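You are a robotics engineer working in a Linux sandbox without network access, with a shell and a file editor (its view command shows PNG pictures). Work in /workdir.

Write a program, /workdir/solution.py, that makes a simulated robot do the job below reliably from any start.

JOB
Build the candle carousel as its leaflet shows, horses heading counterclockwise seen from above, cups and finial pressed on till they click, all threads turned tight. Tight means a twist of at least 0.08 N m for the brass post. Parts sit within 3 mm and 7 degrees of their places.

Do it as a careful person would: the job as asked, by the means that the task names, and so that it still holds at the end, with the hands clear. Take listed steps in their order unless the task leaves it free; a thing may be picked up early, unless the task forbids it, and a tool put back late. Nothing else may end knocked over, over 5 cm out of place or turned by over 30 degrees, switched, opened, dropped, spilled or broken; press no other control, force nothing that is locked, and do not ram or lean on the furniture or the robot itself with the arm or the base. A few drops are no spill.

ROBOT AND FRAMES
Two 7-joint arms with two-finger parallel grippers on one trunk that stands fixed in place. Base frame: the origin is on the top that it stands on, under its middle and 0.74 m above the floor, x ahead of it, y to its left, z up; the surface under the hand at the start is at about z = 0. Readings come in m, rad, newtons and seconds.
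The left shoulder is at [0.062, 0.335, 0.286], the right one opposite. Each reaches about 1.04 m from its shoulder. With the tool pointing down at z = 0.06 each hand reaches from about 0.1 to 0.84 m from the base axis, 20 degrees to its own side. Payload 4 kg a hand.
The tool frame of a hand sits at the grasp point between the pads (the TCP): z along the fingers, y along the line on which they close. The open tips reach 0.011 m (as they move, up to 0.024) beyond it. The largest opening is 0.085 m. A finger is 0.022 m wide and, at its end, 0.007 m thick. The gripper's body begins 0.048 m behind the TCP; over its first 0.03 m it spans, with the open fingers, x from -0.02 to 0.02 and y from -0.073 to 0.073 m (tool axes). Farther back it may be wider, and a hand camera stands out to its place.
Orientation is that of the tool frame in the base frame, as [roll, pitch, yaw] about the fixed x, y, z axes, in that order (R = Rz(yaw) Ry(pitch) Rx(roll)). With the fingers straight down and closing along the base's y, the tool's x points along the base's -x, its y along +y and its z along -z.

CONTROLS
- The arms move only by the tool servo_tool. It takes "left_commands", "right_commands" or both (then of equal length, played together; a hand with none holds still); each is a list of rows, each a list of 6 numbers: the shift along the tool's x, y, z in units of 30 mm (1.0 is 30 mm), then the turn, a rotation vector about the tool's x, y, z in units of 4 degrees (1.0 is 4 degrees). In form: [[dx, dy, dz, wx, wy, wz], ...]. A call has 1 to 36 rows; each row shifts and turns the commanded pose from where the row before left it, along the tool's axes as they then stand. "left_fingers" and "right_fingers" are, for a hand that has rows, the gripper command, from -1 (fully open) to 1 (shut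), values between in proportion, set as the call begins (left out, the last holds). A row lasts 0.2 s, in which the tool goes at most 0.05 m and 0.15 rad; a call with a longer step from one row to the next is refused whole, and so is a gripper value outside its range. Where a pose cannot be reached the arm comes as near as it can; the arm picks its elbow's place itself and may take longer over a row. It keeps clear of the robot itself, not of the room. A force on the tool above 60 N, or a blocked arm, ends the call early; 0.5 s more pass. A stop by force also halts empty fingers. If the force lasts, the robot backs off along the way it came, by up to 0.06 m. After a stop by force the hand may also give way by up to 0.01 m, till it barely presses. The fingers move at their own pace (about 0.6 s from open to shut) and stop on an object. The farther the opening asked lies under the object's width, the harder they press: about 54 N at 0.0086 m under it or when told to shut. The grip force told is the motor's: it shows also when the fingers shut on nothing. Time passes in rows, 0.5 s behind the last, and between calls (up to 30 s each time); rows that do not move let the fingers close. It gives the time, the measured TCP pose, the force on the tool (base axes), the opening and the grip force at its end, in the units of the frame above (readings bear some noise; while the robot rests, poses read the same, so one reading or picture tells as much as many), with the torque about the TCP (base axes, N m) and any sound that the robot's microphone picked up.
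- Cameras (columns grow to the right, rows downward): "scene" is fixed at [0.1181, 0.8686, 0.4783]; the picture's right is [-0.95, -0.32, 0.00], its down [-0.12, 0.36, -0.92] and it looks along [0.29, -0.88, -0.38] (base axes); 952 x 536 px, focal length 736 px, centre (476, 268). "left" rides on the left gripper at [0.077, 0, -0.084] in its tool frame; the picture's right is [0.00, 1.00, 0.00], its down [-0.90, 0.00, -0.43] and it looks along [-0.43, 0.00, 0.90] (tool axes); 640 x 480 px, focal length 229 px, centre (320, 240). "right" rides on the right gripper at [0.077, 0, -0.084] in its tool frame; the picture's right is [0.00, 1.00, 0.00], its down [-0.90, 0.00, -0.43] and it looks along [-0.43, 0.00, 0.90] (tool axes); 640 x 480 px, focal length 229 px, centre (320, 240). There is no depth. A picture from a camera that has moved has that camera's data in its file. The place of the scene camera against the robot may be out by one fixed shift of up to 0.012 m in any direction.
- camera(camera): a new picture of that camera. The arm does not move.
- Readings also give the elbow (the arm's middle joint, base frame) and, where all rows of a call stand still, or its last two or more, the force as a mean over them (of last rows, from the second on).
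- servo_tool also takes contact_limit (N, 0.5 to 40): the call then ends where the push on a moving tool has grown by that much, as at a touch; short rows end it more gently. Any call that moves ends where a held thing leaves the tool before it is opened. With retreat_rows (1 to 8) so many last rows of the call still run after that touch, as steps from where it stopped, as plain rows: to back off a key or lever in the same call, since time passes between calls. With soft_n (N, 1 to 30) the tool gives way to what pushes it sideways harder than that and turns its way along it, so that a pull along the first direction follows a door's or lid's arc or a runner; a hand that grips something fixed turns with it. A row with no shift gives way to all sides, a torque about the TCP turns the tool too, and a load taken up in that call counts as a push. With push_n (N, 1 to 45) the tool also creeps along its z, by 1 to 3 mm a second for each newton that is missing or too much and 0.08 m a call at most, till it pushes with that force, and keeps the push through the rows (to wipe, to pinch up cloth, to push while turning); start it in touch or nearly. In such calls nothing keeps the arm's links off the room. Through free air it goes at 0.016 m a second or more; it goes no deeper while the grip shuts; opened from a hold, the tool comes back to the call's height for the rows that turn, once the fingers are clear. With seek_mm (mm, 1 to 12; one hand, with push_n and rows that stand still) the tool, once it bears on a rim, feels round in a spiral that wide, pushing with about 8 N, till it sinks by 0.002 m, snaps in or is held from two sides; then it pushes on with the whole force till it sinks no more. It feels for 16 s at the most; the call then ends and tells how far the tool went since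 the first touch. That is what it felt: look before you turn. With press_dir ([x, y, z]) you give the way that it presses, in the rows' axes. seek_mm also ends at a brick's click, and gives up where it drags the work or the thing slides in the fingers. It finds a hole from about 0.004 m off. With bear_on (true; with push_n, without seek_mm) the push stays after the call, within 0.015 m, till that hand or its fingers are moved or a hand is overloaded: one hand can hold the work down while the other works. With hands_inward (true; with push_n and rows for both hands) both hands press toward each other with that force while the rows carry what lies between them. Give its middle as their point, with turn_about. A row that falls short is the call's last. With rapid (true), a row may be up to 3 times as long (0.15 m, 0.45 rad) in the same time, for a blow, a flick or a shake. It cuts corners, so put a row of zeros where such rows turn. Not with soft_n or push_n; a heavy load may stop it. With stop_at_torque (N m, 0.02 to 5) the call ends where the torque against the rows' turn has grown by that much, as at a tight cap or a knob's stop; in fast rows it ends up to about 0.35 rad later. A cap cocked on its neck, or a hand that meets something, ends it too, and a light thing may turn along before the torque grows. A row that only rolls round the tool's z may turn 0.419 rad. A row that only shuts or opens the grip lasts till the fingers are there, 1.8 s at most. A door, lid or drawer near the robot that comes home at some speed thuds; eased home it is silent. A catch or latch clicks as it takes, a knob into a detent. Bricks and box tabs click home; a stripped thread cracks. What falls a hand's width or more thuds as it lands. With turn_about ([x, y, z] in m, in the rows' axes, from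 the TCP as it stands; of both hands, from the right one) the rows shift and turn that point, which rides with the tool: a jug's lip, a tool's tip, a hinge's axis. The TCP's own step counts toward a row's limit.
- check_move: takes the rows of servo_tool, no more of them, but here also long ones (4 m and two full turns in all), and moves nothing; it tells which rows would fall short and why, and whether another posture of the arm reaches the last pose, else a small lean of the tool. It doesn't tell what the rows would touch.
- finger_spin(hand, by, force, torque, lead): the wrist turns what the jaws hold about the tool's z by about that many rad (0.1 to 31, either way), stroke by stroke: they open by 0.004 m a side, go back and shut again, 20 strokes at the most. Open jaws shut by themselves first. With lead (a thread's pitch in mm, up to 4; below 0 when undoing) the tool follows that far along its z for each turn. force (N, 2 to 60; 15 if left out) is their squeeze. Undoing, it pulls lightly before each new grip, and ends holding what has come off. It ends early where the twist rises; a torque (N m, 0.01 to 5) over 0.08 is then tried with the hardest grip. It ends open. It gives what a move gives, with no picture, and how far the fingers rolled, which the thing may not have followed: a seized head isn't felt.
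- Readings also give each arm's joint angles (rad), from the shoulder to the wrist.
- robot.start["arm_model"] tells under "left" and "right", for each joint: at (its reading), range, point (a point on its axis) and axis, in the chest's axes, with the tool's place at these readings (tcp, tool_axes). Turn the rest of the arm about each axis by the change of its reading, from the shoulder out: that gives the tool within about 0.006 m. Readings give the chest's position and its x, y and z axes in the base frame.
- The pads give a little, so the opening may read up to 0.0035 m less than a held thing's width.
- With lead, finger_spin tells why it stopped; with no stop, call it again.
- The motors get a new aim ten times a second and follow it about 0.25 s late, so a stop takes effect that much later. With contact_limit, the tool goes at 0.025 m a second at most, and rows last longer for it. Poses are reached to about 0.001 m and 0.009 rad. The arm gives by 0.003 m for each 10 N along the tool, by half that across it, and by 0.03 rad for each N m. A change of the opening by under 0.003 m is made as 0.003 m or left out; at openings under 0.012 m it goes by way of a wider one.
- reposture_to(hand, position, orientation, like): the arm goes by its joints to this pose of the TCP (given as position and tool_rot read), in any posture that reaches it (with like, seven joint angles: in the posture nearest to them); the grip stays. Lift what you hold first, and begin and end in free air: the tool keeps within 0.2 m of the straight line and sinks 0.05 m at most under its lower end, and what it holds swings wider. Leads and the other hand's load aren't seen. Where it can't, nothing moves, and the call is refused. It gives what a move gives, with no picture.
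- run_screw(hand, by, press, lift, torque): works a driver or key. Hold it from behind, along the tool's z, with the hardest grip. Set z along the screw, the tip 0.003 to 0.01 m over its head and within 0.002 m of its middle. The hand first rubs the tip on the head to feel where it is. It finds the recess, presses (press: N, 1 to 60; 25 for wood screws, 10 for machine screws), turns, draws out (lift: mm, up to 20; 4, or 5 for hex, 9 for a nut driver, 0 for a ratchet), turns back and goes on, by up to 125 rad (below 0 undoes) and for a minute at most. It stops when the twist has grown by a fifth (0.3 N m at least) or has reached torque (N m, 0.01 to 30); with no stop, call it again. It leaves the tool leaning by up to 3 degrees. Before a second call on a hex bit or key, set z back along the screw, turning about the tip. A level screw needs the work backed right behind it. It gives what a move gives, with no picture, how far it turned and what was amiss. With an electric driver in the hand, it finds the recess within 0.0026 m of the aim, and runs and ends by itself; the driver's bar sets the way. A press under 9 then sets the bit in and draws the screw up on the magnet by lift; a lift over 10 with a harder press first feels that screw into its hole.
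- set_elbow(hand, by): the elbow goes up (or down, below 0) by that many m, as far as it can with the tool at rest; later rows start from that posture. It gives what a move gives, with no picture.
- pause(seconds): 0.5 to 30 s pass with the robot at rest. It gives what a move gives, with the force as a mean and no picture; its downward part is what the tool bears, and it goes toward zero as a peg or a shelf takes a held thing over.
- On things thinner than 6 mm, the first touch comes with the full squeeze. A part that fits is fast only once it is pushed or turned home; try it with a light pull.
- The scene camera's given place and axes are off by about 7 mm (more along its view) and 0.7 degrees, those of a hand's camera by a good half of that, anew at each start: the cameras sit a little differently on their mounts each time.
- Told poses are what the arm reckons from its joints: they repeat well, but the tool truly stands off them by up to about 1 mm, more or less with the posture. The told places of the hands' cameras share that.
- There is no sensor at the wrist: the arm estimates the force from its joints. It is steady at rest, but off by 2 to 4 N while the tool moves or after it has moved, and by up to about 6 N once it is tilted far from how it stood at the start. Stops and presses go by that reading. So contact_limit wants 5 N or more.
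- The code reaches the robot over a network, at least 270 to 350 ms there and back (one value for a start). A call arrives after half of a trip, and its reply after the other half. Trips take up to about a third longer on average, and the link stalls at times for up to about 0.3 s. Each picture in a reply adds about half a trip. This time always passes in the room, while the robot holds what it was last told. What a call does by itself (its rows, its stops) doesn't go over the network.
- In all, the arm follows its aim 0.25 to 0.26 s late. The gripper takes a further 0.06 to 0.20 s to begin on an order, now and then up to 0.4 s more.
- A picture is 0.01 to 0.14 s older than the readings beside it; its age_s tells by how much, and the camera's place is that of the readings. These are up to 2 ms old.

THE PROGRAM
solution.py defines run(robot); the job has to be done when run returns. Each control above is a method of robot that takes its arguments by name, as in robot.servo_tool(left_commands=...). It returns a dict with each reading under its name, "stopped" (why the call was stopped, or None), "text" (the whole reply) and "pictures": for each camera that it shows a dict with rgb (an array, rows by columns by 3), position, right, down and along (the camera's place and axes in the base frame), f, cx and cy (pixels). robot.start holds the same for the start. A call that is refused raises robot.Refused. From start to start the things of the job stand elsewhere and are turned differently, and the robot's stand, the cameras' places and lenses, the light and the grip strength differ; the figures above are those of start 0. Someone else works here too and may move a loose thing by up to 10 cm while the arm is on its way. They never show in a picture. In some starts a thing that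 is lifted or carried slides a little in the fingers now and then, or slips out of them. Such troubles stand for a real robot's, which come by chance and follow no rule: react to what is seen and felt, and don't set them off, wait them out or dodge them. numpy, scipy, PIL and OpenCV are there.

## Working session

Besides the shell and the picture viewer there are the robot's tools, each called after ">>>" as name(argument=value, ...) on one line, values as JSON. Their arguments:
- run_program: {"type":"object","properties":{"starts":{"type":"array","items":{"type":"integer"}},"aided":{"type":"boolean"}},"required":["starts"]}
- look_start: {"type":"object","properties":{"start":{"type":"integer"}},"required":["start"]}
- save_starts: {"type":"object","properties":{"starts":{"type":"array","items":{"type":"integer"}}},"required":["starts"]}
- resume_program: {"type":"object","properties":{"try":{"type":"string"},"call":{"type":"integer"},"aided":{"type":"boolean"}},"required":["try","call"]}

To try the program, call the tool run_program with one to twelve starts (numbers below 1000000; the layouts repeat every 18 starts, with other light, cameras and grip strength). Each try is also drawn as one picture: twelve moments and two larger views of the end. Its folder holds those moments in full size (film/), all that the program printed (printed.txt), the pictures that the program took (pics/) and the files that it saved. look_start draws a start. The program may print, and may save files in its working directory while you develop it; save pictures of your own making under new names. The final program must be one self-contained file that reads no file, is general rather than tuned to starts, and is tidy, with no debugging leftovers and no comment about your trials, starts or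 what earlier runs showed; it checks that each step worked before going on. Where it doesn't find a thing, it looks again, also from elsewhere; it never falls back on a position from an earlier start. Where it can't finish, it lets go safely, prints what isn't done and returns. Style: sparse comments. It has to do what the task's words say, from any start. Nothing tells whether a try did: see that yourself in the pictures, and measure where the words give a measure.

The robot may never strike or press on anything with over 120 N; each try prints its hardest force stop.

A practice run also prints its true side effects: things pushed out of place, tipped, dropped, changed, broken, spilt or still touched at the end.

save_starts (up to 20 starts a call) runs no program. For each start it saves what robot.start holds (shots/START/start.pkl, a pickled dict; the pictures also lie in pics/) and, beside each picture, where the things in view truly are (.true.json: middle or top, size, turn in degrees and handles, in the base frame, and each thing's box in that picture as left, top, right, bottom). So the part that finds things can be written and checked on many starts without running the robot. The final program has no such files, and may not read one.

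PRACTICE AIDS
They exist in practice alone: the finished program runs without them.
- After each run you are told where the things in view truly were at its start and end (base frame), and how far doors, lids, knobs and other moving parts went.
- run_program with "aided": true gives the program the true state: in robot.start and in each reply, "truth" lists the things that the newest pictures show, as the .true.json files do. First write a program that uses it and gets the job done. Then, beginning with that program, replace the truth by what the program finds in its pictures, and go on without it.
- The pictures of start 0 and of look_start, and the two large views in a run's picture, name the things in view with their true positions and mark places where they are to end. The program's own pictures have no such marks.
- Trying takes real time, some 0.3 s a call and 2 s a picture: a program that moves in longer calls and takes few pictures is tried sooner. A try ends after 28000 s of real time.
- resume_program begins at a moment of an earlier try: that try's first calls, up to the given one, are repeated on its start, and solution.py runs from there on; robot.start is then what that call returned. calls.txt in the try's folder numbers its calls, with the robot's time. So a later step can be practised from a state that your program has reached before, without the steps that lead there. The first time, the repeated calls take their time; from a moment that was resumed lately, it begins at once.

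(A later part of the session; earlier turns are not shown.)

```bash
cd /workdir; cat src/d_vision.py src/e_find.py
```

```text
# ---------------------------------------------------------------- vision

COLOURS = ['none', 'black', 'white', 'red', 'blue', 'green', 'gold', 'shade', 'paper']


class Thing:
    def __init__(self, kind, pose, shape=None, original=None):
        self.kind, self.pose = kind, pose
        self.shape = shape or SHAPES[kind]
        self.original = original or self
        self.placed = False

    @property
    def middle(self):
        return apply(self.pose, self.shape.middle)

    @property
    def bottom(self):
        return apply(self.pose, self.shape.all_corners)[:, 2].min()

    @property
    def points(self):
        return apply(self.pose, self.shape.skin(float(np.clip(self.shape.radius / 15, 0.003, 0.014))))

    def at(self, pose):
        return Thing(self.kind, pose, self.shape, self.original)


def ramp(value, low, high):
    return np.clip((value - low) / (high - low), 0, 1)


def camera_pose(picture):
    axes = np.array([picture['right'], picture['down'], picture['along']], float).T
    return frame(picture['position'], Rotation.from_matrix(axes).as_rotvec())


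def colour_maps(rgb):
    """The picture balanced on the grey top, and how well each pixel fits each colour."""
    rgb = rgb.astype(np.float32)
    few = rgb[:330:4, ::4].reshape(-1, 3) + 1
    few = few[(few.min(1) > 35) & (few.max(1) < 245)]
    tint = np.log(few[:, [0, 2]] / few[:, [1]])
    cast, level = np.array([0.08, -0.04]), 110.0
    for width in (0.35, 0.2, 0.12, 0.08):
        grey = norm(tint - cast, axis=1) < width
        if grey.sum() > 50:
            cast, level = np.median(tint[grey], axis=0), np.median(few[grey, 1])
    rgb *= (110 / level / np.exp([cast[0], 0, cast[1]])).astype(np.float32)
    r, g, b = cv2.split(cv2.GaussianBlur(rgb, (0, 0), 0.6))
    total = r + g + b + 25
    warm, yellow, light = (r - g) / total, (g - b) / total, np.log(total / 355)
    plain = 1 - ramp(np.hypot(warm, yellow), 0.05, 0.10)
    pale = 1 - ramp(np.hypot(warm, yellow), 0.09, 0.15)
    brighter, creamier = (v - cv2.blur(v * plain, (61, 61)) / (cv2.blur(plain, (61, 61)) + 1e-3)
                          for v in (light, warm + yellow))
    return rgb, {'red': ramp(warm - 0.7 * np.maximum(yellow, 0), 0.05, 0.16),
                 'gold': ramp(yellow, 0.05, 0.13) * ramp(warm - yellow, 0.14, 0.06),
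                 'blue': ramp(-yellow, 0.04, 0.13) * ramp(-warm, -0.02, 0.02),
                 'green': ramp(-warm + 0.06 * ramp(light, -0.3, -0.8), 0.015, 0.06) * ramp(yellow, -0.03, 0.01),
                 'white': np.maximum(ramp(brighter, 0.0, 0.25), ramp(creamier, 0.015, 0.05)) * pale,
                 'paper': ramp(light, 0.15, 0.35) * pale,
                 'shade': -light, 'plain': plain}


class View:
    """A picture from a hand's camera; the lens holds that camera's measured offset."""

    def __init__(self, picture, lens, opening):
        self.told, self.lens = camera_pose(picture), lens
        self.f, self.centre = picture['f'], np.array([picture['cx'], picture['cy']])
        self.rgb, self.maps = colour_maps(picture['rgb'])
        self.size = np.array(self.rgb.shape[1::-1])
        self.hand = Thing('hand', self.told @ inverse(lens.mount), hand_shape(opening))

    @property
    def pose(self):
        return self.told @ self.lens.offset

    def project(self, points, pose=None):
        pose = self.pose if pose is None else pose
        local = (points - pose[:3, 3]) @ pose[:3, :3]
        return self.centre + self.f * local[..., :2] / np.maximum(local[..., 2:], 0.005)

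    def inside(self, pixels, border=2):
        return ((pixels > border) & (pixels < self.size - 1 - border)).all(-1)

    def rays(self, pixels):
        local = np.c_[(pixels - self.centre) / self.f, np.ones(len(pixels))]
        return local / norm(local, axis=1)[:, None] @ self.pose[:3, :3].T

    def render(self, things, pixels):
        """For each pixel the number of the thing seen (or -1), its colour and its distance."""
        rays, eye = self.rays(pixels), self.pose[:3, 3]
        owner, colour, depth = np.full(len(rays), -1), np.zeros(len(rays), int), np.full(len(rays), np.inf)
        for number, thing in enumerate(things):
            toward = thing.middle - eye
            near = np.flatnonzero(toward @ toward - (rays @ toward) ** 2 < thing.shape.radius ** 2)
            if len(near):
                distance, solid = thing.shape.cast(apply(inverse(thing.pose), eye), rays[near] @ thing.pose[:3, :3])
                hit = distance < depth[near]
                owner[near[hit]], depth[near[hit]] = number, distance[hit]
                colour[near[hit]] = np.array([COLOURS.index(c) for c in thing.shape.colours])[solid[hit]]
        return owner, colour, depth

    def cover(self, things, margin=1):
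        """Mask of the pixels that the things take up."""
        mask, eye = np.zeros(self.rgb.shape[:2], np.uint8), self.pose
        for thing in things:
            for corners in thing.shape.corners:
                points = apply(thing.pose, corners)
                points = points[(points - eye[:3, 3]) @ eye[:3, 2] > 0.02]
                if len(points) > 2:
                    cv2.fillConvexPoly(mask, cv2.convexHull(self.project(points).round().astype(np.int32)), 1)
        return cv2.dilate(mask, np.ones((2 * margin + 1,) * 2, np.uint8)) > 0

    def sample(self, image, pixels):
        flat = pixels.reshape(-1, 2).T[::-1]
        if image.ndim == 2:
            return ndimage.map_coordinates(image, flat, order=1, mode='nearest').reshape(pixels.shape[:-1])
        return np.stack([self.sample(image[..., c], pixels) for c in range(3)], -1)


class Lens:
    def __init__(self, mount):
        self.mount, self.offset = mount, np.eye(4)


def outline(thing, view, others):
    """Visible points on the thing's colour borders: own coordinates, pixels, outward normals, colours."""
    found = []
    for colour, corners in zip(thing.shape.colours, thing.shape.corners):
        pixels = view.project(apply(thing.pose, corners))
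        if not view.inside(pixels, -200).any():
            continue
        order = cv2.convexHull(pixels.astype(np.float32), returnPoints=False)[:, 0]
        order = np.r_[order, order[0]]
        sides = np.diff(pixels[order], axis=0)
        way = np.r_[0, np.cumsum(norm(sides, axis=1))]
        count = int(np.clip(way[-1] / 2, 6, 140))
        at = (np.arange(count) + 0.5) * way[-1] / count
        k = np.clip(np.searchsorted(way, at) - 1, 0, len(sides) - 1)
        share = ((at - way[k]) / (way[k + 1] - way[k]))[:, None]
        normals = sides[k][:, ::-1] * (1, -1) / norm(sides[k], axis=1)[:, None]
        found.append(np.c_[corners[order[k]] * (1 - share) + corners[order[k + 1]] * share, normals,
                           np.full(count, COLOURS.index(colour))])
    if not found:
        return np.zeros((0, 3)), np.zeros((0, 2)), np.zeros((0, 2)), np.zeros(0, int)
    found = np.vstack(found)
    points, normals, colours = found[:, :3], found[:, 3:5], found[:, 5].astype(int)
    world = apply(thing.pose, points)
    pixels, distance = view.project(world), norm(world - view.pose[:3, 3], axis=1)
    owner, colour, depth = (v.reshape(4, -1) for v in view.render(
        [thing, view.hand] + others, np.vstack([pixels + t * normals for t in (-0.5, -2, 1, 3)])))
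    seen = (view.inside(pixels, 4) & (owner[0] == 0) & (colour[0] == colours) & (owner[1] != 1)
            & (depth[0] > distance - 0.008) & (colour[2] != colours) & (colour[3] != colours)
            & ((owner[2:] <= 0) | (depth[2:] > distance - 0.002)).all(0))
    return points[seen], pixels[seen], normals[seen], colours[seen]


def find_edges(view, pixels, normals, colours, reach):
    """Where each colour ends along its normal, and how clearly."""
    steps = np.arange(-reach - 3, reach + 3.01, 0.5)
    line = pixels[:, None] + steps[:, None] * normals[:, None]
    side = normals[:, None, ::-1] * (0.8, -0.8)
    profile = np.zeros(line.shape[:2])
    for colour in np.unique(colours):
        k = colours == colour
        profile[k] = sum(view.sample(view.maps[COLOURS[colour]], line[k] + s * side[k]) for s in (-1, 0, 1)) / 3
    profile[colours == COLOURS.index('shade')] *= 3
    fall = np.minimum(profile[:, 3:-9] - profile[:, 9:-3], 1.5)
    k = colours == COLOURS.index('white')
    if k.any():
        rgb = np.log(view.sample(view.rgb, line[k]) + 20)
        fall[k] = np.minimum(norm(rgb[:, 4:-8] - rgb[:, 8:-4], axis=2) * 2, 0.5)
    best = (fall * np.exp(-0.5 * (steps[6:-6] / (reach + 1)) ** 2)).argmax(1)
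    rows = np.arange(len(best))
    strength, offset = fall[rows, best], steps[6:-6][best]
    window = np.linspace(-2, 2, 9)
    for _ in range(2):
        rgb = view.sample(view.rgb, pixels[:, None] + (offset[:, None] + window)[..., None] * normals[:, None])
        change = np.einsum('ijk,ik->ij', np.diff(rgb, axis=1), rgb[:, -1] - rgb[:, 0]).clip(0) ** 2 + 1e-6
        offset = offset + (change @ (window[1:] - 0.25) / change.sum(1)).clip(-0.75, 0.75)
    return offset, ramp(strength, 0.2, 0.6)


def match(thing, view, others, reach):
    points, pixels, normals, colours = outline(thing, view, others)
    offset, weight = find_edges(view, pixels, normals, colours, reach) if len(points) else (np.zeros(0),) * 2
    return points, normals, (pixels * normals).sum(1) + offset, weight


def misses(view, camera, pose, matched):
    points, normals, target, weight = matched
    return ((view.project(apply(pose, points), camera) * normals).sum(1) - target) * weight


def tamed(miss, reach):
    """Pixel misses in standard deviations, with outliers damped and no view counting for too much."""
    knee = 0.3 * reach
    return np.sign(miss) * knee * np.sqrt(np.log1p((miss / knee) ** 2)) / 0.3 / np.sqrt(1 + len(miss) / 40)


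def fit(things, views, others, doubt, pivot, reaches=(6, 3, 2)):
    """The motion that best lays the things' outlines on the pictures' edges. Doubt: along the pivot's axes."""
    doubt = np.array(doubt, float)
    free = np.flatnonzero(doubt)

    def motion(x):
        change = np.zeros(6)
        change[free] = x * doubt[free]
        return pivot @ frame(change[:3], change[3:]) @ inverse(pivot)

    x = np.zeros(len(free))
    for reach in reaches:
        moved = [thing.at(motion(x) @ thing.pose) for thing in things]
        pairs = [(view, view.pose, thing.pose, match(mine, view, others + [t for t in moved if t is not mine], reach))
                 for thing, mine in zip(things, moved) for view in views]

        def cost(x):
            move = motion(x)
            return np.concatenate([tamed(misses(view, camera, move @ pose, m), reach)
                                   for view, camera, pose, m in pairs] + [x])

        x = least_squares(cost, x, max_nfev=10).x
    return motion(x)


def agreement(thing, view, others):
    """How well the picture's colours cover the thing and end at its outline (0 to 1), and how much is seen."""
    corners = view.project(apply(thing.pose, thing.shape.all_corners))
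    pad = max(3.5, 0.005 * view.f / norm(thing.middle - view.pose[:3, 3]))
    low, high = np.maximum(corners.min(0) - pad, 0), np.minimum(corners.max(0) + pad, view.size - 1)
    if (high - low).min() < 3 or (thing.middle - view.pose[:3, 3]) @ view.pose[:3, 2] < 0.03:
        return 0.0, 0.0
    step = max(1.0, np.sqrt(np.prod(high - low) / 1200))
    grid = np.stack(np.meshgrid(np.arange(low[0], high[0], step), np.arange(low[1], high[1], step)), -1)
    pixels = grid.reshape(-1, 2)
    whole = view.render([thing], pixels)[0] == 0
    near = ndimage.distance_transform_edt(~whole.reshape(grid.shape[:2])).ravel() <= max(pad / step, 1)
    owner, colour, _ = view.render([thing, view.hand] + others, pixels[near])
    total = weights = 0.0
    for name in set(thing.shape.colours) - {'shade'}:
        same = (colour == COLOURS.index(name)) | ((colour == COLOURS.index('shade')) & (name == 'gold'))
        mine, clear = (owner == 0) & same, (owner <= 0) | ((owner > 1) & ~same & ~whole[near])
        if mine.any():
            seen = view.sample(view.maps[name], pixels[near])
            weight = np.sqrt(mine.sum()) * (0.6 if name == 'white' else 1)
            beside = clear & ~mine
            total += weight * (seen[mine].mean() - seen[beside].sum() / max(min(beside.sum(), 2 * mine.sum()), 1))
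            weights += weight
    in_frame = view.inside(corners, 0).mean()
    return total / max(weights, 1e-9), in_frame * (owner == 0).sum() / max(whole.sum(), 1)


def score(thing, views, others):
    """Mean agreement over the views that show the thing."""
    quality, seen = np.array([agreement(thing, view, others) for view in views]).T
    return float(quality @ seen ** 2 / (seen @ seen + 0.02))


def calibrate(lens, views, base, others, reaches=(14, 8, 4, 2, 2)):
    """Finds the camera's offset on its mount from views of the base taken all round."""
    doubt = np.array([0.004] * 3 + [0.008] * 3 + [0.01, 0.01, 0.05])
    start, x = base.pose, np.zeros(9)

    def posed(x):
        v = x * doubt
        return frame(v[:3], v[3:6]), shifted(start, (v[6], v[7], 0)) @ spin(v[8])

    for reach in reaches:
        pairs = [(view, match(base, view, others, reach)) for view in views]

        def cost(x):
            offset, pose = posed(x)
            return np.concatenate([tamed(misses(v, v.told @ offset, pose, m), reach) for v, m in pairs] + [x])

        x = least_squares(cost, x, max_nfev=10).x
        lens.offset, base.pose = posed(x)
    return float(np.median(np.abs(np.concatenate([misses(v, v.pose, base.pose, m)[m[3] > 0] for v, m in pairs]))))



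# ---------------------------------------------------------------- finding things

CELL = 0.004
LEAFLET_SLOPE = np.tan(rad(30))
LEVELS = np.array([0.001, 0.006, 0.012, 0.02, 0.028, 0.038, 0.05, 0.065, 0.085, 0.11, 0.135, 0.16])
TRACED = ['red', 'gold', 'blue', 'green', 'paper']
TABLE = (np.array([-0.06, -0.9]), np.array([0.8, 1.0]))


class Grid:
    """Level sheets of cells over a part of the table, for laying the pictures over one another."""

    def __init__(self, low, high):
        self.low = np.array(low)
        self.count = np.ceil((np.array(high) - low) / CELL).astype(int)
        self.xy = self.low + CELL * np.moveaxis(np.indices(self.count), 0, -1)

    def gather(self, view, image, z):
        """The picture as it falls on the sheet at height z."""
        to_camera = inverse(view.pose)[:3] @ [[0, CELL, self.low[0]], [CELL, 0, self.low[1]], [0, 0, z], [0, 0, 1]]
        lens = np.array([[view.f, 0, view.centre[0]], [0, view.f, view.centre[1]], [0, 0, 1]])
        sheet = cv2.warpPerspective(image, lens @ to_camera, tuple(self.count[::-1]),
                                    flags=cv2.INTER_LINEAR | cv2.WARP_INVERSE_MAP)
        rows, columns = np.ogrid[:self.count[0], :self.count[1]]
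        sheet[to_camera[2, 0] * columns + to_camera[2, 1] * rows + to_camera[2, 2] < 0.03] = 0
        return sheet

    def colours(self, views, known):
        """For each colour and level, the share of the views that show it there, known things left out."""
        total = np.zeros((len(LEVELS), *self.count, len(TRACED) + 1), np.float32)
        for view in views:
            free = ~view.cover(known + [view.hand], 2)
            image = np.dstack([view.maps[c] * free for c in TRACED] + [free]).astype(np.float32)
            span = ((self.xy - view.pose[:2, 3]) ** 2).sum(-1) + view.pose[2, 3] ** 2
            weight = ((0.15 / span) ** 2).clip(0, 2).astype(np.float32)[..., None]
            for level, z in enumerate(LEVELS):
                total[level] += weight * np.dstack([self.gather(view, image[..., k:k + 3], z) for k in (0, 3)])
        return np.moveaxis(total[..., :-1] / (total[..., -1:] + 0.1), -1, 0).copy()


def template(kind, rest, made={}):
    """Points where the part's colours should show, and points beside them where they should not."""
    key = (kind, rest.tobytes())
    if key not in made:
        shape, rows = SHAPES[kind], []
        skin = shape.skin(max(0.004, shape.radius / 12))
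        solids = shape.distances(skin).argmin(1)
        inward = np.array([corners.mean(0) for corners in shape.corners])[solids] - skin
        points = apply(rest, skin + np.clip(inward, -0.003, 0.003) * (1, 1, 0))
        colours = np.array(shape.colours)[solids]
        for colour in sorted(set(colours) & set(TRACED)):
            inner = points[(colours == colour) & (points[:, 2] < LEVELS[-1]) & (points[:, 2] > 0.002)]
            outer = (inner[:, None] + ring(0.012, 0, 6)).reshape(-1, 3)
            outer = outer[shape.distances(apply(inverse(rest), outer)).min(1) > 0.007]
            for group, weight in ((inner, 1), (outer, -0.7)):
                group = np.random.default_rng(0).permutation(group)[:24]
                rows += [(*p, TRACED.index(colour), weight / len(group)) for p in group]
        made[key] = np.array(rows)
        made[key][:, 4] /= made[key][:, 4].clip(0).sum()
    return made[key]


def proposals(kind, rests, grid, colours, number):
    """The poses at which the part's template best meets the colours."""
    pad = int(SHAPES[kind].radius * 2 / CELL) + 5
    best, choice, poses = np.full(grid.count, -1.0), np.zeros(grid.count, int), []
    for rest in rests:
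        folds = FOLDS.get(kind, 0) if lean(rest) < 0.1 else 1
        steps = 1 if not folds else 12 if folds < 3 else 4
        for yaw in np.arange(steps) * 2 * PI / max(folds, 1) / steps:
            rows, total = template(kind, rest), np.zeros(grid.count + 2 * pad, np.float32)
            for (x, y, z), (colour, weight) in zip(apply(spin(yaw), rows[:, :3]), rows[:, 3:]):
                i, j = pad - round(x / CELL), pad - round(y / CELL)
                sheet = colours[int(colour), np.abs(LEVELS - z).argmin()]
                total[i:i + grid.count[0], j:j + grid.count[1]] += np.float32(weight) * sheet
            total = total[pad:-pad, pad:-pad]
            choice[total > best] = len(poses)
            best = np.maximum(best, total)
            poses.append(spin(yaw) @ rest)
    peaks = np.argwhere((best == ndimage.maximum_filter(best, 7)) & (best > 0.12))
    peaks = peaks[np.argsort(-best[tuple(peaks.T)])[:number]]
    return [Thing(kind, shifted(poses[choice[i, j]], (*grid.xy[i, j], 0))) for i, j in peaks]


def best_views(thing, views, others, number=4):
    def worth(view):
        return agreement(thing, view, others)[1] ** 2 / norm(thing.middle - view.pose[:3, 3])

    shown = [v for v in views if v.inside(v.project(thing.middle), -thing.shape.radius * 400)]
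    shown = sorted(shown, key=lambda view: norm(thing.middle - view.pose[:3, 3]))[:2 * number + 2]
    return sorted(shown, key=worth, reverse=True)[:number]


def settle(thing, views, others, shift=0.006, turn=0.2, reaches=(5, 3, 2)):
    """The thing moved on its level to where it fits the pictures best."""
    turns = thing.kind in FOLDS or lean(thing.pose) > 0.1
    doubt = [shift, shift, 0, 0, 0, turn * turns]
    return thing.at(fit([thing], views, others, doubt, frame(thing.middle), reaches) @ thing.pose)


def turned(thing, angle):
    return thing.at(upright(thing.middle, angle) @ frame(-thing.middle) @ thing.pose)


def pocket_contrast(turntable, views, others):
    total = 0.0
    for view in views:
        _, pixels, normals, colours = outline(turntable, view, others)
        k = colours == COLOURS.index('shade')
        total += (view.sample(view.maps['shade'], pixels[k] - 1.5 * normals[k])
                  - view.sample(view.maps['shade'], pixels[k] + 1.5 * normals[k])).sum()
    return total


def face_pockets(turntable, views, others):
    """The turntable turned to where its pockets show."""
    turns = [turntable.at(turntable.pose @ spin(a)) for a in rad(np.arange(-60, 60, 5))]
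    return max(turns, key=lambda thing: pocket_contrast(thing, views, others))


def overlap(a, b):
    if norm(a.middle - b.middle) > a.shape.radius + b.shape.radius:
        return False
    depths = a.shape.distances(apply(inverse(a.pose), b.points)).min(1)
    return depths.min() < -0.003 - 0.012 * (a.kind == 'leaflet') or (depths < 0.001).mean() > 0.15


def detect(wanted, views, known, area=TABLE, fallen=('finial',), least=0.42):
    """Looks in the pictures for so many things of each kind that are not among the known ones."""
    grid, found, ranked = Grid(*area), [], []
    colours = grid.colours(views, known)
    for kind, number in wanted.items():
        rests = [resting(kind, tip) for tip in [(0, 0)] + FALLEN.get(kind, []) * (kind in fallen)]
        groups = [rests] if kind == 'horse' else [[rest] for rest in rests]
        for guess in [p for group in groups for p in proposals(kind, group, grid, colours, number + 3)]:
            shown = best_views(guess, views, known)
            if not shown:
                continue
            guesses = [turned(guess, k * PI / 6) for k in range(12 if kind == 'horse' else 1)]
            for guess in sorted(guesses, key=lambda thing: -score(thing, shown[:3], known))[:2]:
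                thing = settle(guess, shown, known)
                if kind == 'turntable':
                    thing = settle(face_pockets(thing, shown[:2], known), shown, known)
                things = [thing]
                if kind == 'horse' or lean(thing.pose) > 0.1:
                    things.append(settle(turned(thing, PI), shown, known))
                ranked += [(score(thing, shown, known), thing) for thing in things]
    for quality, thing in sorted(ranked, key=lambda pair: -pair[0]):
        spare = wanted[thing.kind] - sum(t.kind == thing.kind for t in found)
        if quality > least and spare and not any(overlap(other, thing) for other in known + found):
            found.append(Thing(thing.kind, thing.pose))
    return found


def find_leaflets(views):
    """Wide white boards that lean back from an edge on the table."""
    grid = Grid((0.42, -1.1), (0.75, 1.1))
    paper = grid.colours(views, [])[TRACED.index('paper')]
    slope = np.mean([np.roll(paper[k], -round(LEVELS[k] * LEAFLET_SLOPE / CELL), 0) for k in range(9)], axis=0)
    white = ndimage.binary_opening(slope[:-15] > 0.55, np.ones((3, 3)))
    if not white.any():
        return []
    front = int(np.percentile(white.argmax(0)[white.any(0)], 30))
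    runs, count = ndimage.label(ndimage.binary_closing(white[front:front + 3].any(0), iterations=12))
    boards = []
    for edge in (grid.xy[front, runs == k + 1] for k in range(count)):
        if len(edge) * CELL > 0.12:
            side = [(-3, 0), (200, 0), (270 * LEAFLET_SLOPE - 3, 270)]
            shape = Shape([('paper', slab(side, len(edge) * CELL * 500 + 8))])
            boards.append(Thing('leaflet', frame((*edge.mean(0), 0)), shape))
    return boards


def bare_table(view):
    """Mask of the wide, smooth, grey stretches in a picture."""
    light = cv2.GaussianBlur(view.maps['shade'], (0, 0), 1.0)
    steep = np.hypot(cv2.Sobel(light, -1, 1, 0), cv2.Sobel(light, -1, 0, 1)) / 8 > 0.022
    smooth = ~ndimage.binary_closing(steep, iterations=2) & (view.maps['plain'] > 0.3) & (light > -0.45)
    patches, _ = ndimage.label(ndimage.binary_opening(smooth, iterations=2))
    sizes = np.bincount(patches.ravel())
    return ndimage.binary_dilation((sizes > 9000)[patches] & (patches > 0), iterations=2)


def find_clutter(views, known):
    """Points on whatever else stands on the table: all room that no picture shows to be empty."""
    grid = Grid(*TABLE)
    levels = np.arange(0.004, 0.16, 0.012)
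    bare, seen = np.zeros((2, len(levels), *grid.count), np.float32)
    for view in views:
        free = ~view.cover(known + [view.hand], 5)
        image = np.dstack([bare_table(view) & free, free]).astype(np.float32)
        for level, z in enumerate(levels):
            sheet = grid.gather(view, image, z)
            bare[level] += sheet[..., 0]
            seen[level] += sheet[..., 1]
    solid = (bare < 0.2 * seen + 0.1) & (seen > 1.5)
    solid[0] = ndimage.binary_opening(solid[0], iterations=2)
    patches, _ = ndimage.label(solid[0])
    solid[0] &= (np.bincount(patches.ravel()) * CELL ** 2 > 0.0012)[patches]
    solid = np.logical_and.accumulate(solid, axis=0)
    crust = solid & ~ndimage.binary_erosion(solid)
    crust[:, 1::2] = crust[:, :, 1::2] = False
    level, i, j = np.nonzero(crust)
    return np.c_[grid.xy[i, j], levels[level]]
```

```bash
cd /workdir; cat src/f_plan.py src/g_scene.py
```

```text
# ---------------------------------------------------------------- grips and routes

HOVER, PICK_GAP, RELEASE_GAP = 0.055, 0.016, 0.007
STEEPEST = rad(62)
WALL = 0.77
PAD = 0.011
# Pinch point, yaws, width, how far the fingertips reach past that point, and a charge on the less sure grips.
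PINCHES = {'cup': [((0, 0, 0.019), [0], 0.0208, 0.008, 0)],
           'post': [((0, 0, 0.135), [0], 0.0118, 0.018, 0), ((0, 0, 0.05), [0], 0.0118, 0.008, 1)],
           'turntable': [((0, 0, 0.118), [0], 0.019, 0.014, 0), ((0, 0, 0.05), [0], 0.024, 0.012, 1)],
           'horse': [((-0.011, 0, 0.037), [0, PI], 0.012, 0.009, 0), ((0.008, 0, 0.039), [0, PI], 0.012, 0.009, 0),
                     ((-0.00125, 0, 0.025), [PI / 2, -PI / 2], 0.0425, 0.008, 3)],
           'candle': [((0, 0, 0.04), [0], 0.0135, 0.012, 0)],
           'canopy': [((0, 0, 0.038), [0], 0.0288, 0.007, 0)],
           'fan': [((0, 0, 0.022), [0], 0.0312, 0.008, 0)],
           'finial': [((0, 0, 0.028), [0], 0.0245, 0.009, 0)]}
Grip = namedtuple('Grip', 'pose width charge')
Transfer = namedtuple('Transfer', 'charge arm part seat pick place width')


def twins(pose, kind):
    """The poses in which a part is as good as in this one."""
    return [pose] if kind == 'horse' else [pose @ spin(angle) for angle in rad(np.arange(0, 360, 15))]


def workable(pose, steepest=STEEPEST):
    return -pose[2, 2] > np.cos(steepest) and abs(pose[2, 1]) < 0.12


def grips(part):
    """Tool poses in the part's frame at which the fingers fit round it, their tips just above what it rests on."""
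    skin, poses, bottom = part.at(np.eye(4)).points, twins(part.pose, part.kind), part.bottom
    for point, yaws, width, bite, charge in PINCHES[part.kind]:
        for yaw, tilt in itertools.product(yaws, rad(np.arange(-170, 181, 10))):
            pinch = tool_pose(point, yaw, tilt)
            seen = next((pose @ pinch for pose in poses if workable(pose @ pinch)), None)
            if seen is None:
                continue
            height, down, aside = seen[2, 3] - bottom - 0.002, -seen[2, 2], max(abs(seen[2, 0]), 1e-6)
            edge = min(PAD, (height - min(bite, height / (down + aside)) * down) / aside)
            depth = min(bite, (height - edge * aside) / down)
            pose = pinch @ frame((np.sign(seen[2, 0]) * (PAD - edge), 0, depth - tip_reach(width)))
            if (hand_shape(width).clearance(pose, skin) > -0.0012
                    and hand_shape(width + RELEASE_GAP).clearance(pose, skin) > 0.001):
                yield Grip(pose, width, charge)


class Room:
    """Points that a hand and its load have to keep clear of."""

    def __init__(self, points):
        self.points = points[np.argsort(points[:, 2])].astype(np.float32)
        self.heights = self.points[:, 2].copy()

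    def near(self, centre, radius):
        return Room(self.points[norm(self.points - centre, axis=1) < radius])

    def gap(self, shape, pose):
        corners = apply(pose, shape.all_corners)
        low, high = corners.min(0), corners.max(0)
        points = self.points[np.searchsorted(self.heights, low[2] - 0.03):]
        points = points[(points[:, 1] > low[1] - 0.03) & (points[:, 1] < high[1] + 0.03)]
        return min(shape.clearance(pose, points), WALL - high[0]), low[2]

    def hand_gap(self, opening, pose):
        gap, lowest = self.gap(hand_shape(opening), pose)
        return gap if lowest > 0.001 else -1

    def clear(self, poses, opening, load, least):
        return all(self.hand_gap(opening, pose) > least
                   and (load is None or self.gap(load.shape, pose @ load.pose)[0] > least) for pose in poses)

    def arm_clear(self, arm, track, opening):
        along, tall = np.linspace(0, 1, 8)[:, None], self.points[np.searchsorted(self.heights, 0.17):]
        for joints in track[::-3]:
            tool, points, _ = arm.chain(joints)
            upper, fore = (points[k] + along * (points[k + 2] - points[k]) for k in (1, 3))
            if cdist(fore, tall).min() < 0.065 or hand_shape(opening).clearance(tool, upper, 0.1) < 0.07:
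                return False
        return True

    def route(self, arm, joints, start, goal, opening, load=None):
        """A way up, across and down again, as low as is safe, and the joint angles at its end."""
        step = 0.04 if load is None else 0.03
        lowest = 0.2 if load is None else 0.075 + start[2, 3] - load.at(start @ load.pose).bottom
        for back, extra in itertools.product((0, 0.1), (0, 0.05, 0.11, 0.17, 0.23)):
            a, b = start @ frame((0, 0, -back)), goal @ frame((0, 0, -back))
            high_a, high_b = (shifted(pose, UP * max(0, lowest + extra - pose[2, 3])) for pose in (a, b))
            up = blend(start, a, step) * (back > 0) + blend(a, high_a, step) * bool(high_a[2, 3] > a[2, 3])
            down = blend(high_b, b, step) * bool(high_b[2, 3] > b[2, 3]) + blend(b, goal, step) * (back > 0)
            if not self.clear(up + down, opening, load, 0.002):
                continue
            for turns in (0, 1, -1):
                across = arm.sweep(high_a, high_b, turns, step)
                track = arm.follow(joints, up + across + down)
                if track and self.clear(across, opening, load, 0.015) and self.arm_clear(arm, track, opening):
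                    return up + across + down, track[-1]
        return None, None


def stances(arms, poses, grip, gap, room, steepest=STEEPEST):
    """For each arm the tool poses that leave room for the hand, with what speaks against them."""
    poses = [pose @ grip.pose for pose in poses if workable(pose @ grip.pose, steepest)]
    found = {arm: [] for arm in arms}
    for pose, ease in zip(poses, zip(*[arm.posture(poses)[1] for arm in arms if poses])):
        free = room.hand_gap(grip.width + gap, pose) if max(ease) > 0 else 0
        if free > 0.0025 and room.hand_gap(grip.width, pose) > 0.0025:
            charge = (tilt_of(pose) / 0.9) ** 2 - min(pose[2, 0], 0) + 3 * ramp(free, 0.012, 0.002)
            for arm, room_left in zip(arms, ease):
                if room_left > 0:
                    found[arm].append((charge + 2 * ramp(room_left, 0.6, 0), pose))
    return found


def options(arms, parts, seats, room_for, steepest=STEEPEST):
    """All pairs of a stance at a part and one at a seat with the same grip, the best first."""
    kind, places, pairs = parts[0].kind, {}, []
    others = room_for(parts[0] if len({part.original for part in parts}) == 1 else None)
    rooms = [others.near(seat[:3, 3], 0.42) for seat in seats]
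    for part in parts:
        room = room_for(part).near(part.middle, 0.42)
        for grip in grips(part):
            key = np.round(grip.pose, 4).tobytes()
            if key not in places:
                places[key] = [stances(arms, twins(seat, kind), grip, RELEASE_GAP, rooms[number], steepest)
                               for number, seat in enumerate(seats)]
            if any(found[arm] for found in places[key] for arm in arms):
                picks = stances(arms, twins(part.pose, kind), grip, PICK_GAP, room)
                pairs += [Transfer(grip.charge + pick[0] + 1.5 * place[0], arm, part, seat, pick[1], place[1], grip.width)
                          for arm in arms for seat, found in enumerate(places[key])
                          for place in found[arm] for pick in picks[arm]]
    return sorted(pairs, key=lambda plan: plan.charge)


def rehearse(plan, room, entry):
    """The legs of a transfer, as far as they can be made: to the part, down, up, to the seat, down."""
    arm, load = plan.arm, plan.part.at(inverse(plan.pick) @ plan.part.pose)
    above_pick, above_place = shifted(plan.pick, UP * HOVER), shifted(plan.place, UP * (entry + 0.015))
    legs, joints, start = [], arm.joints, arm.pose
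    for goal, opening, held, straight in ((above_pick, plan.width + PICK_GAP, None, False),
                                          (plan.pick, plan.width + PICK_GAP, None, True),
                                          (above_pick, plan.width, load, True),
                                          (above_place, plan.width, load, False),
                                          (plan.place, plan.width + RELEASE_GAP, None, True)):
        if straight:
            leg = blend(start, goal, 0.02)
            track = room.clear(leg, opening, held, 0.001) and arm.follow(joints, leg)
            joints = track[-1] if track and room.arm_clear(arm, track, opening) else None
        else:
            leg, joints = room.route(arm, joints, start, goal, opening, held)
        if joints is None:
            break
        legs.append(leg)
        start = goal
    return legs


def first_feasible(plans, room_for, entry, patience=40):
    """The first of the transfers that clears everything and that the robot says it can follow."""
    strikes = Counter()
    for plan in plans:
        pick, place = (plan.arm, id(plan.pick)), (plan.arm, id(plan.place))
        if strikes[pick] >= 3 or strikes[place] >= 2:
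            continue
        legs = rehearse(plan, room_for(plan.part, plan.arm), entry)
        if len(legs) == 5 and plan.arm.reaches(legs):
            return plan
        if len(legs) < 3 or len(legs) == 5 and not plan.arm.reaches(legs[:3]):
            strikes[pick] += 3
        else:
            strikes.update([pick, place])
        patience -= 1
        if not patience:
            break
    return None


# ---------------------------------------------------------------- keeping track of the table

LARGE = ('base', 'turntable', 'canopy', 'fan', 'post', 'block')
# Where each hand takes its pictures: x, y, yaw and tilt.
SURVEY = {'left': [(0.47, y, 0, 0) for y in (0.72, 0.52, 0.32, 0.12)] + [(0.13, -0.05, -0.5, 0)]
          + [(0.24, y, 0, 0) for y in (0.12, 0.32, 0.52, 0.72)],
          'right': [(0.47, y, 0, 0) for y in (-0.62, -0.44, -0.26, -0.08)] + [(0.13, 0.1, 0.5, 0)]
          + [(0.24, y, 0, 0) for y in (-0.08, -0.26, -0.44, -0.62)]}


class Scene:
    def __init__(self, robot):
        self.robot = robot
        readings = dict(robot.start)
        self.arms = [Arm(robot, side, readings) for side in ('left', 'right')]
        self.lenses = {arm: Lens(inverse(arm.pose) @ camera_pose(robot.start['pictures'][arm.side])) for arm in self.arms}
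        feet = [frame((*arm.shoulder[:2], 0)) for arm in self.arms]
        self.fixed = [Thing('mast', np.eye(4), MAST)] + [Thing('pedestal', foot, PEDESTAL) for foot in feet]
        self.upper_arms = {arm: Thing('arm', foot, UPPER_ARM_AT_REST) for arm, foot in zip(self.arms, feet)}
        self.things, self.clutter = [], np.zeros((0, 3))

    def all_but(self, *things):
        originals = [thing.original for thing in things if thing]
        return [thing for thing in self.fixed + self.things if thing not in originals]

    def of_kind(self, kind, placed):
        return [thing for thing in self.things if thing.kind == kind and thing.placed == placed]

    @property
    def base(self):
        return next((thing for thing in self.things if thing.kind == 'base'), None)

    def missing(self, kinds):
        counts = Counter({kind: COUNTS.get(kind, 1) for kind in kinds})
        return counts - Counter(thing.kind for thing in self.things)

    def room_for(self, part, arm=None):
        idle = [thing for other, thing in self.upper_arms.items() if arm and other is not arm]
        return Room(np.vstack([self.clutter] + [thing.points for thing in self.all_but(part) + idle]))

    def look(self, arm):
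        return View(self.robot.camera(camera=arm.side)['pictures'][arm.side], self.lenses[arm], arm.opening)

    def travel(self, arm, goal, opening=None, load=None):
        """Moves the hand through free air; False if there is no way."""
        width = arm.opening if opening is None else max(opening, arm.opening)
        path, _ = self.room_for(load, arm).route(arm, arm.joints, arm.pose, goal, width, load)
        if not path:
            return False
        reply = arm.servo(path + path[-1:], opening)
        if reply['stopped']:
            raise Trouble(reply['stopped'])
        return norm(arm.pose[:3, 3] - goal[:3, 3]) < 0.006

    def park(self, arm):
        if norm(arm.pose - arm.home) > 0.03 and not self.travel(arm, arm.home):
            arm.rise(max(arm.home[2, 3] - arm.pose[2, 3], 0))
        if np.abs(arm.joints - arm.posture(arm.home)[0][0]).max() > 0.3:
            arm.reposture(arm.home)

    def tour(self, arm, poses):
        views = [self.look(arm) for pose in poses if arm.posture(pose)[1][0] > 0 and self.travel(arm, pose, 0.085)]
        self.park(arm)
        return views

    def survey(self):
        return [view for arm in self.arms for view in self.tour(
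            arm, [tool_pose((x, y, 0.3), yaw, tilt) for x, y, yaw, tilt in SURVEY[arm.side]])]

    def calibrate(self, arm, views):
        out = (self.base.middle - arm.shoulder)[:2]
        spot = arm.shoulder[:2] + out * min(1, 0.66 / norm(out))
        stops = [(-2.2, 0.2), (-0.75, 0.2), (0.75, 0.2), (2.2, 0.2), (1.5, 0.13), (0, 0.13), (-1.5, 0.13)]
        close = self.tour(arm, [tool_pose((*spot, z), heading(out) + yaw) for yaw, z in stops])
        lens, base = self.lenses[arm], self.base
        mine = [view for view in views if view.lens is lens and view.inside(view.project(base.middle), 20)]
        calibrate(lens, mine + close, base, self.all_but(base))
        return close

    def explore(self):
        for arm in self.arms[::-1]:
            arm.rise(max(arm.home[2, 3] - arm.pose[2, 3], 0))
            arm.reposture(arm.home)
        views = self.survey()
        self.fixed += find_leaflets(views)
        self.things = detect(self.missing(LARGE), views, self.fixed, least=0.3)
        if not self.base:
            raise Trouble('the base is not in sight')
        for arm in self.arms:
            views += self.calibrate(arm, views)
        self.things = []
        for kinds in (LARGE, COUNTS):
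            self.things += detect(self.missing(kinds), views, self.all_but())
        self.clutter = find_clutter(views, self.all_but())

    def move_work(self, move):
        for thing in self.things:
            if thing.placed or thing.kind == 'base':
                thing.pose = move @ thing.pose

    def review(self, views, area):
        """Brings the loose things up to date with the pictures, and looks in them for the missing ones."""
        for thing in [thing for thing in self.things if not thing.placed and thing.kind != 'base']:
            others = self.all_but(thing)
            shown = [view for view in best_views(thing, views, others) if agreement(thing, view, others)[1] > 0.6
                     and norm(thing.middle - view.pose[:3, 3]) < 0.5]
            if shown:
                seen = settle(thing, shown, others)
                if score(seen, shown, others) < 0.42:
                    self.things.remove(thing)
                elif len(shown) > 1:
                    thing.pose = seen.pose
        if self.missing(COUNTS):
            self.things += detect(self.missing(COUNTS), views, self.all_but(), area, fallen=COUNTS)

    def look_round(self, arm, centre):
        """Pictures of a spot from several sides."""
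        views = []
        for arm in sorted(self.arms, key=lambda other: other is not arm):
            facing = heading(centre - arm.shoulder)
            if len(views) < 3:
                views += self.tour(arm, [tool_pose((*(centre + offset)[:2], 0.23), facing + angle)
                                         for angle in rad([-135, -45, 45, 135])
                                         for offset in [apply(spin(facing + angle), (0.07, 0, 0))]])
        return views

    def search(self, arm, centre):
        self.review(self.look_round(arm, centre), (centre[:2] - 0.3, centre[:2] + 0.3))
        if self.missing(COUNTS):
            self.review(self.survey(), TABLE)
```

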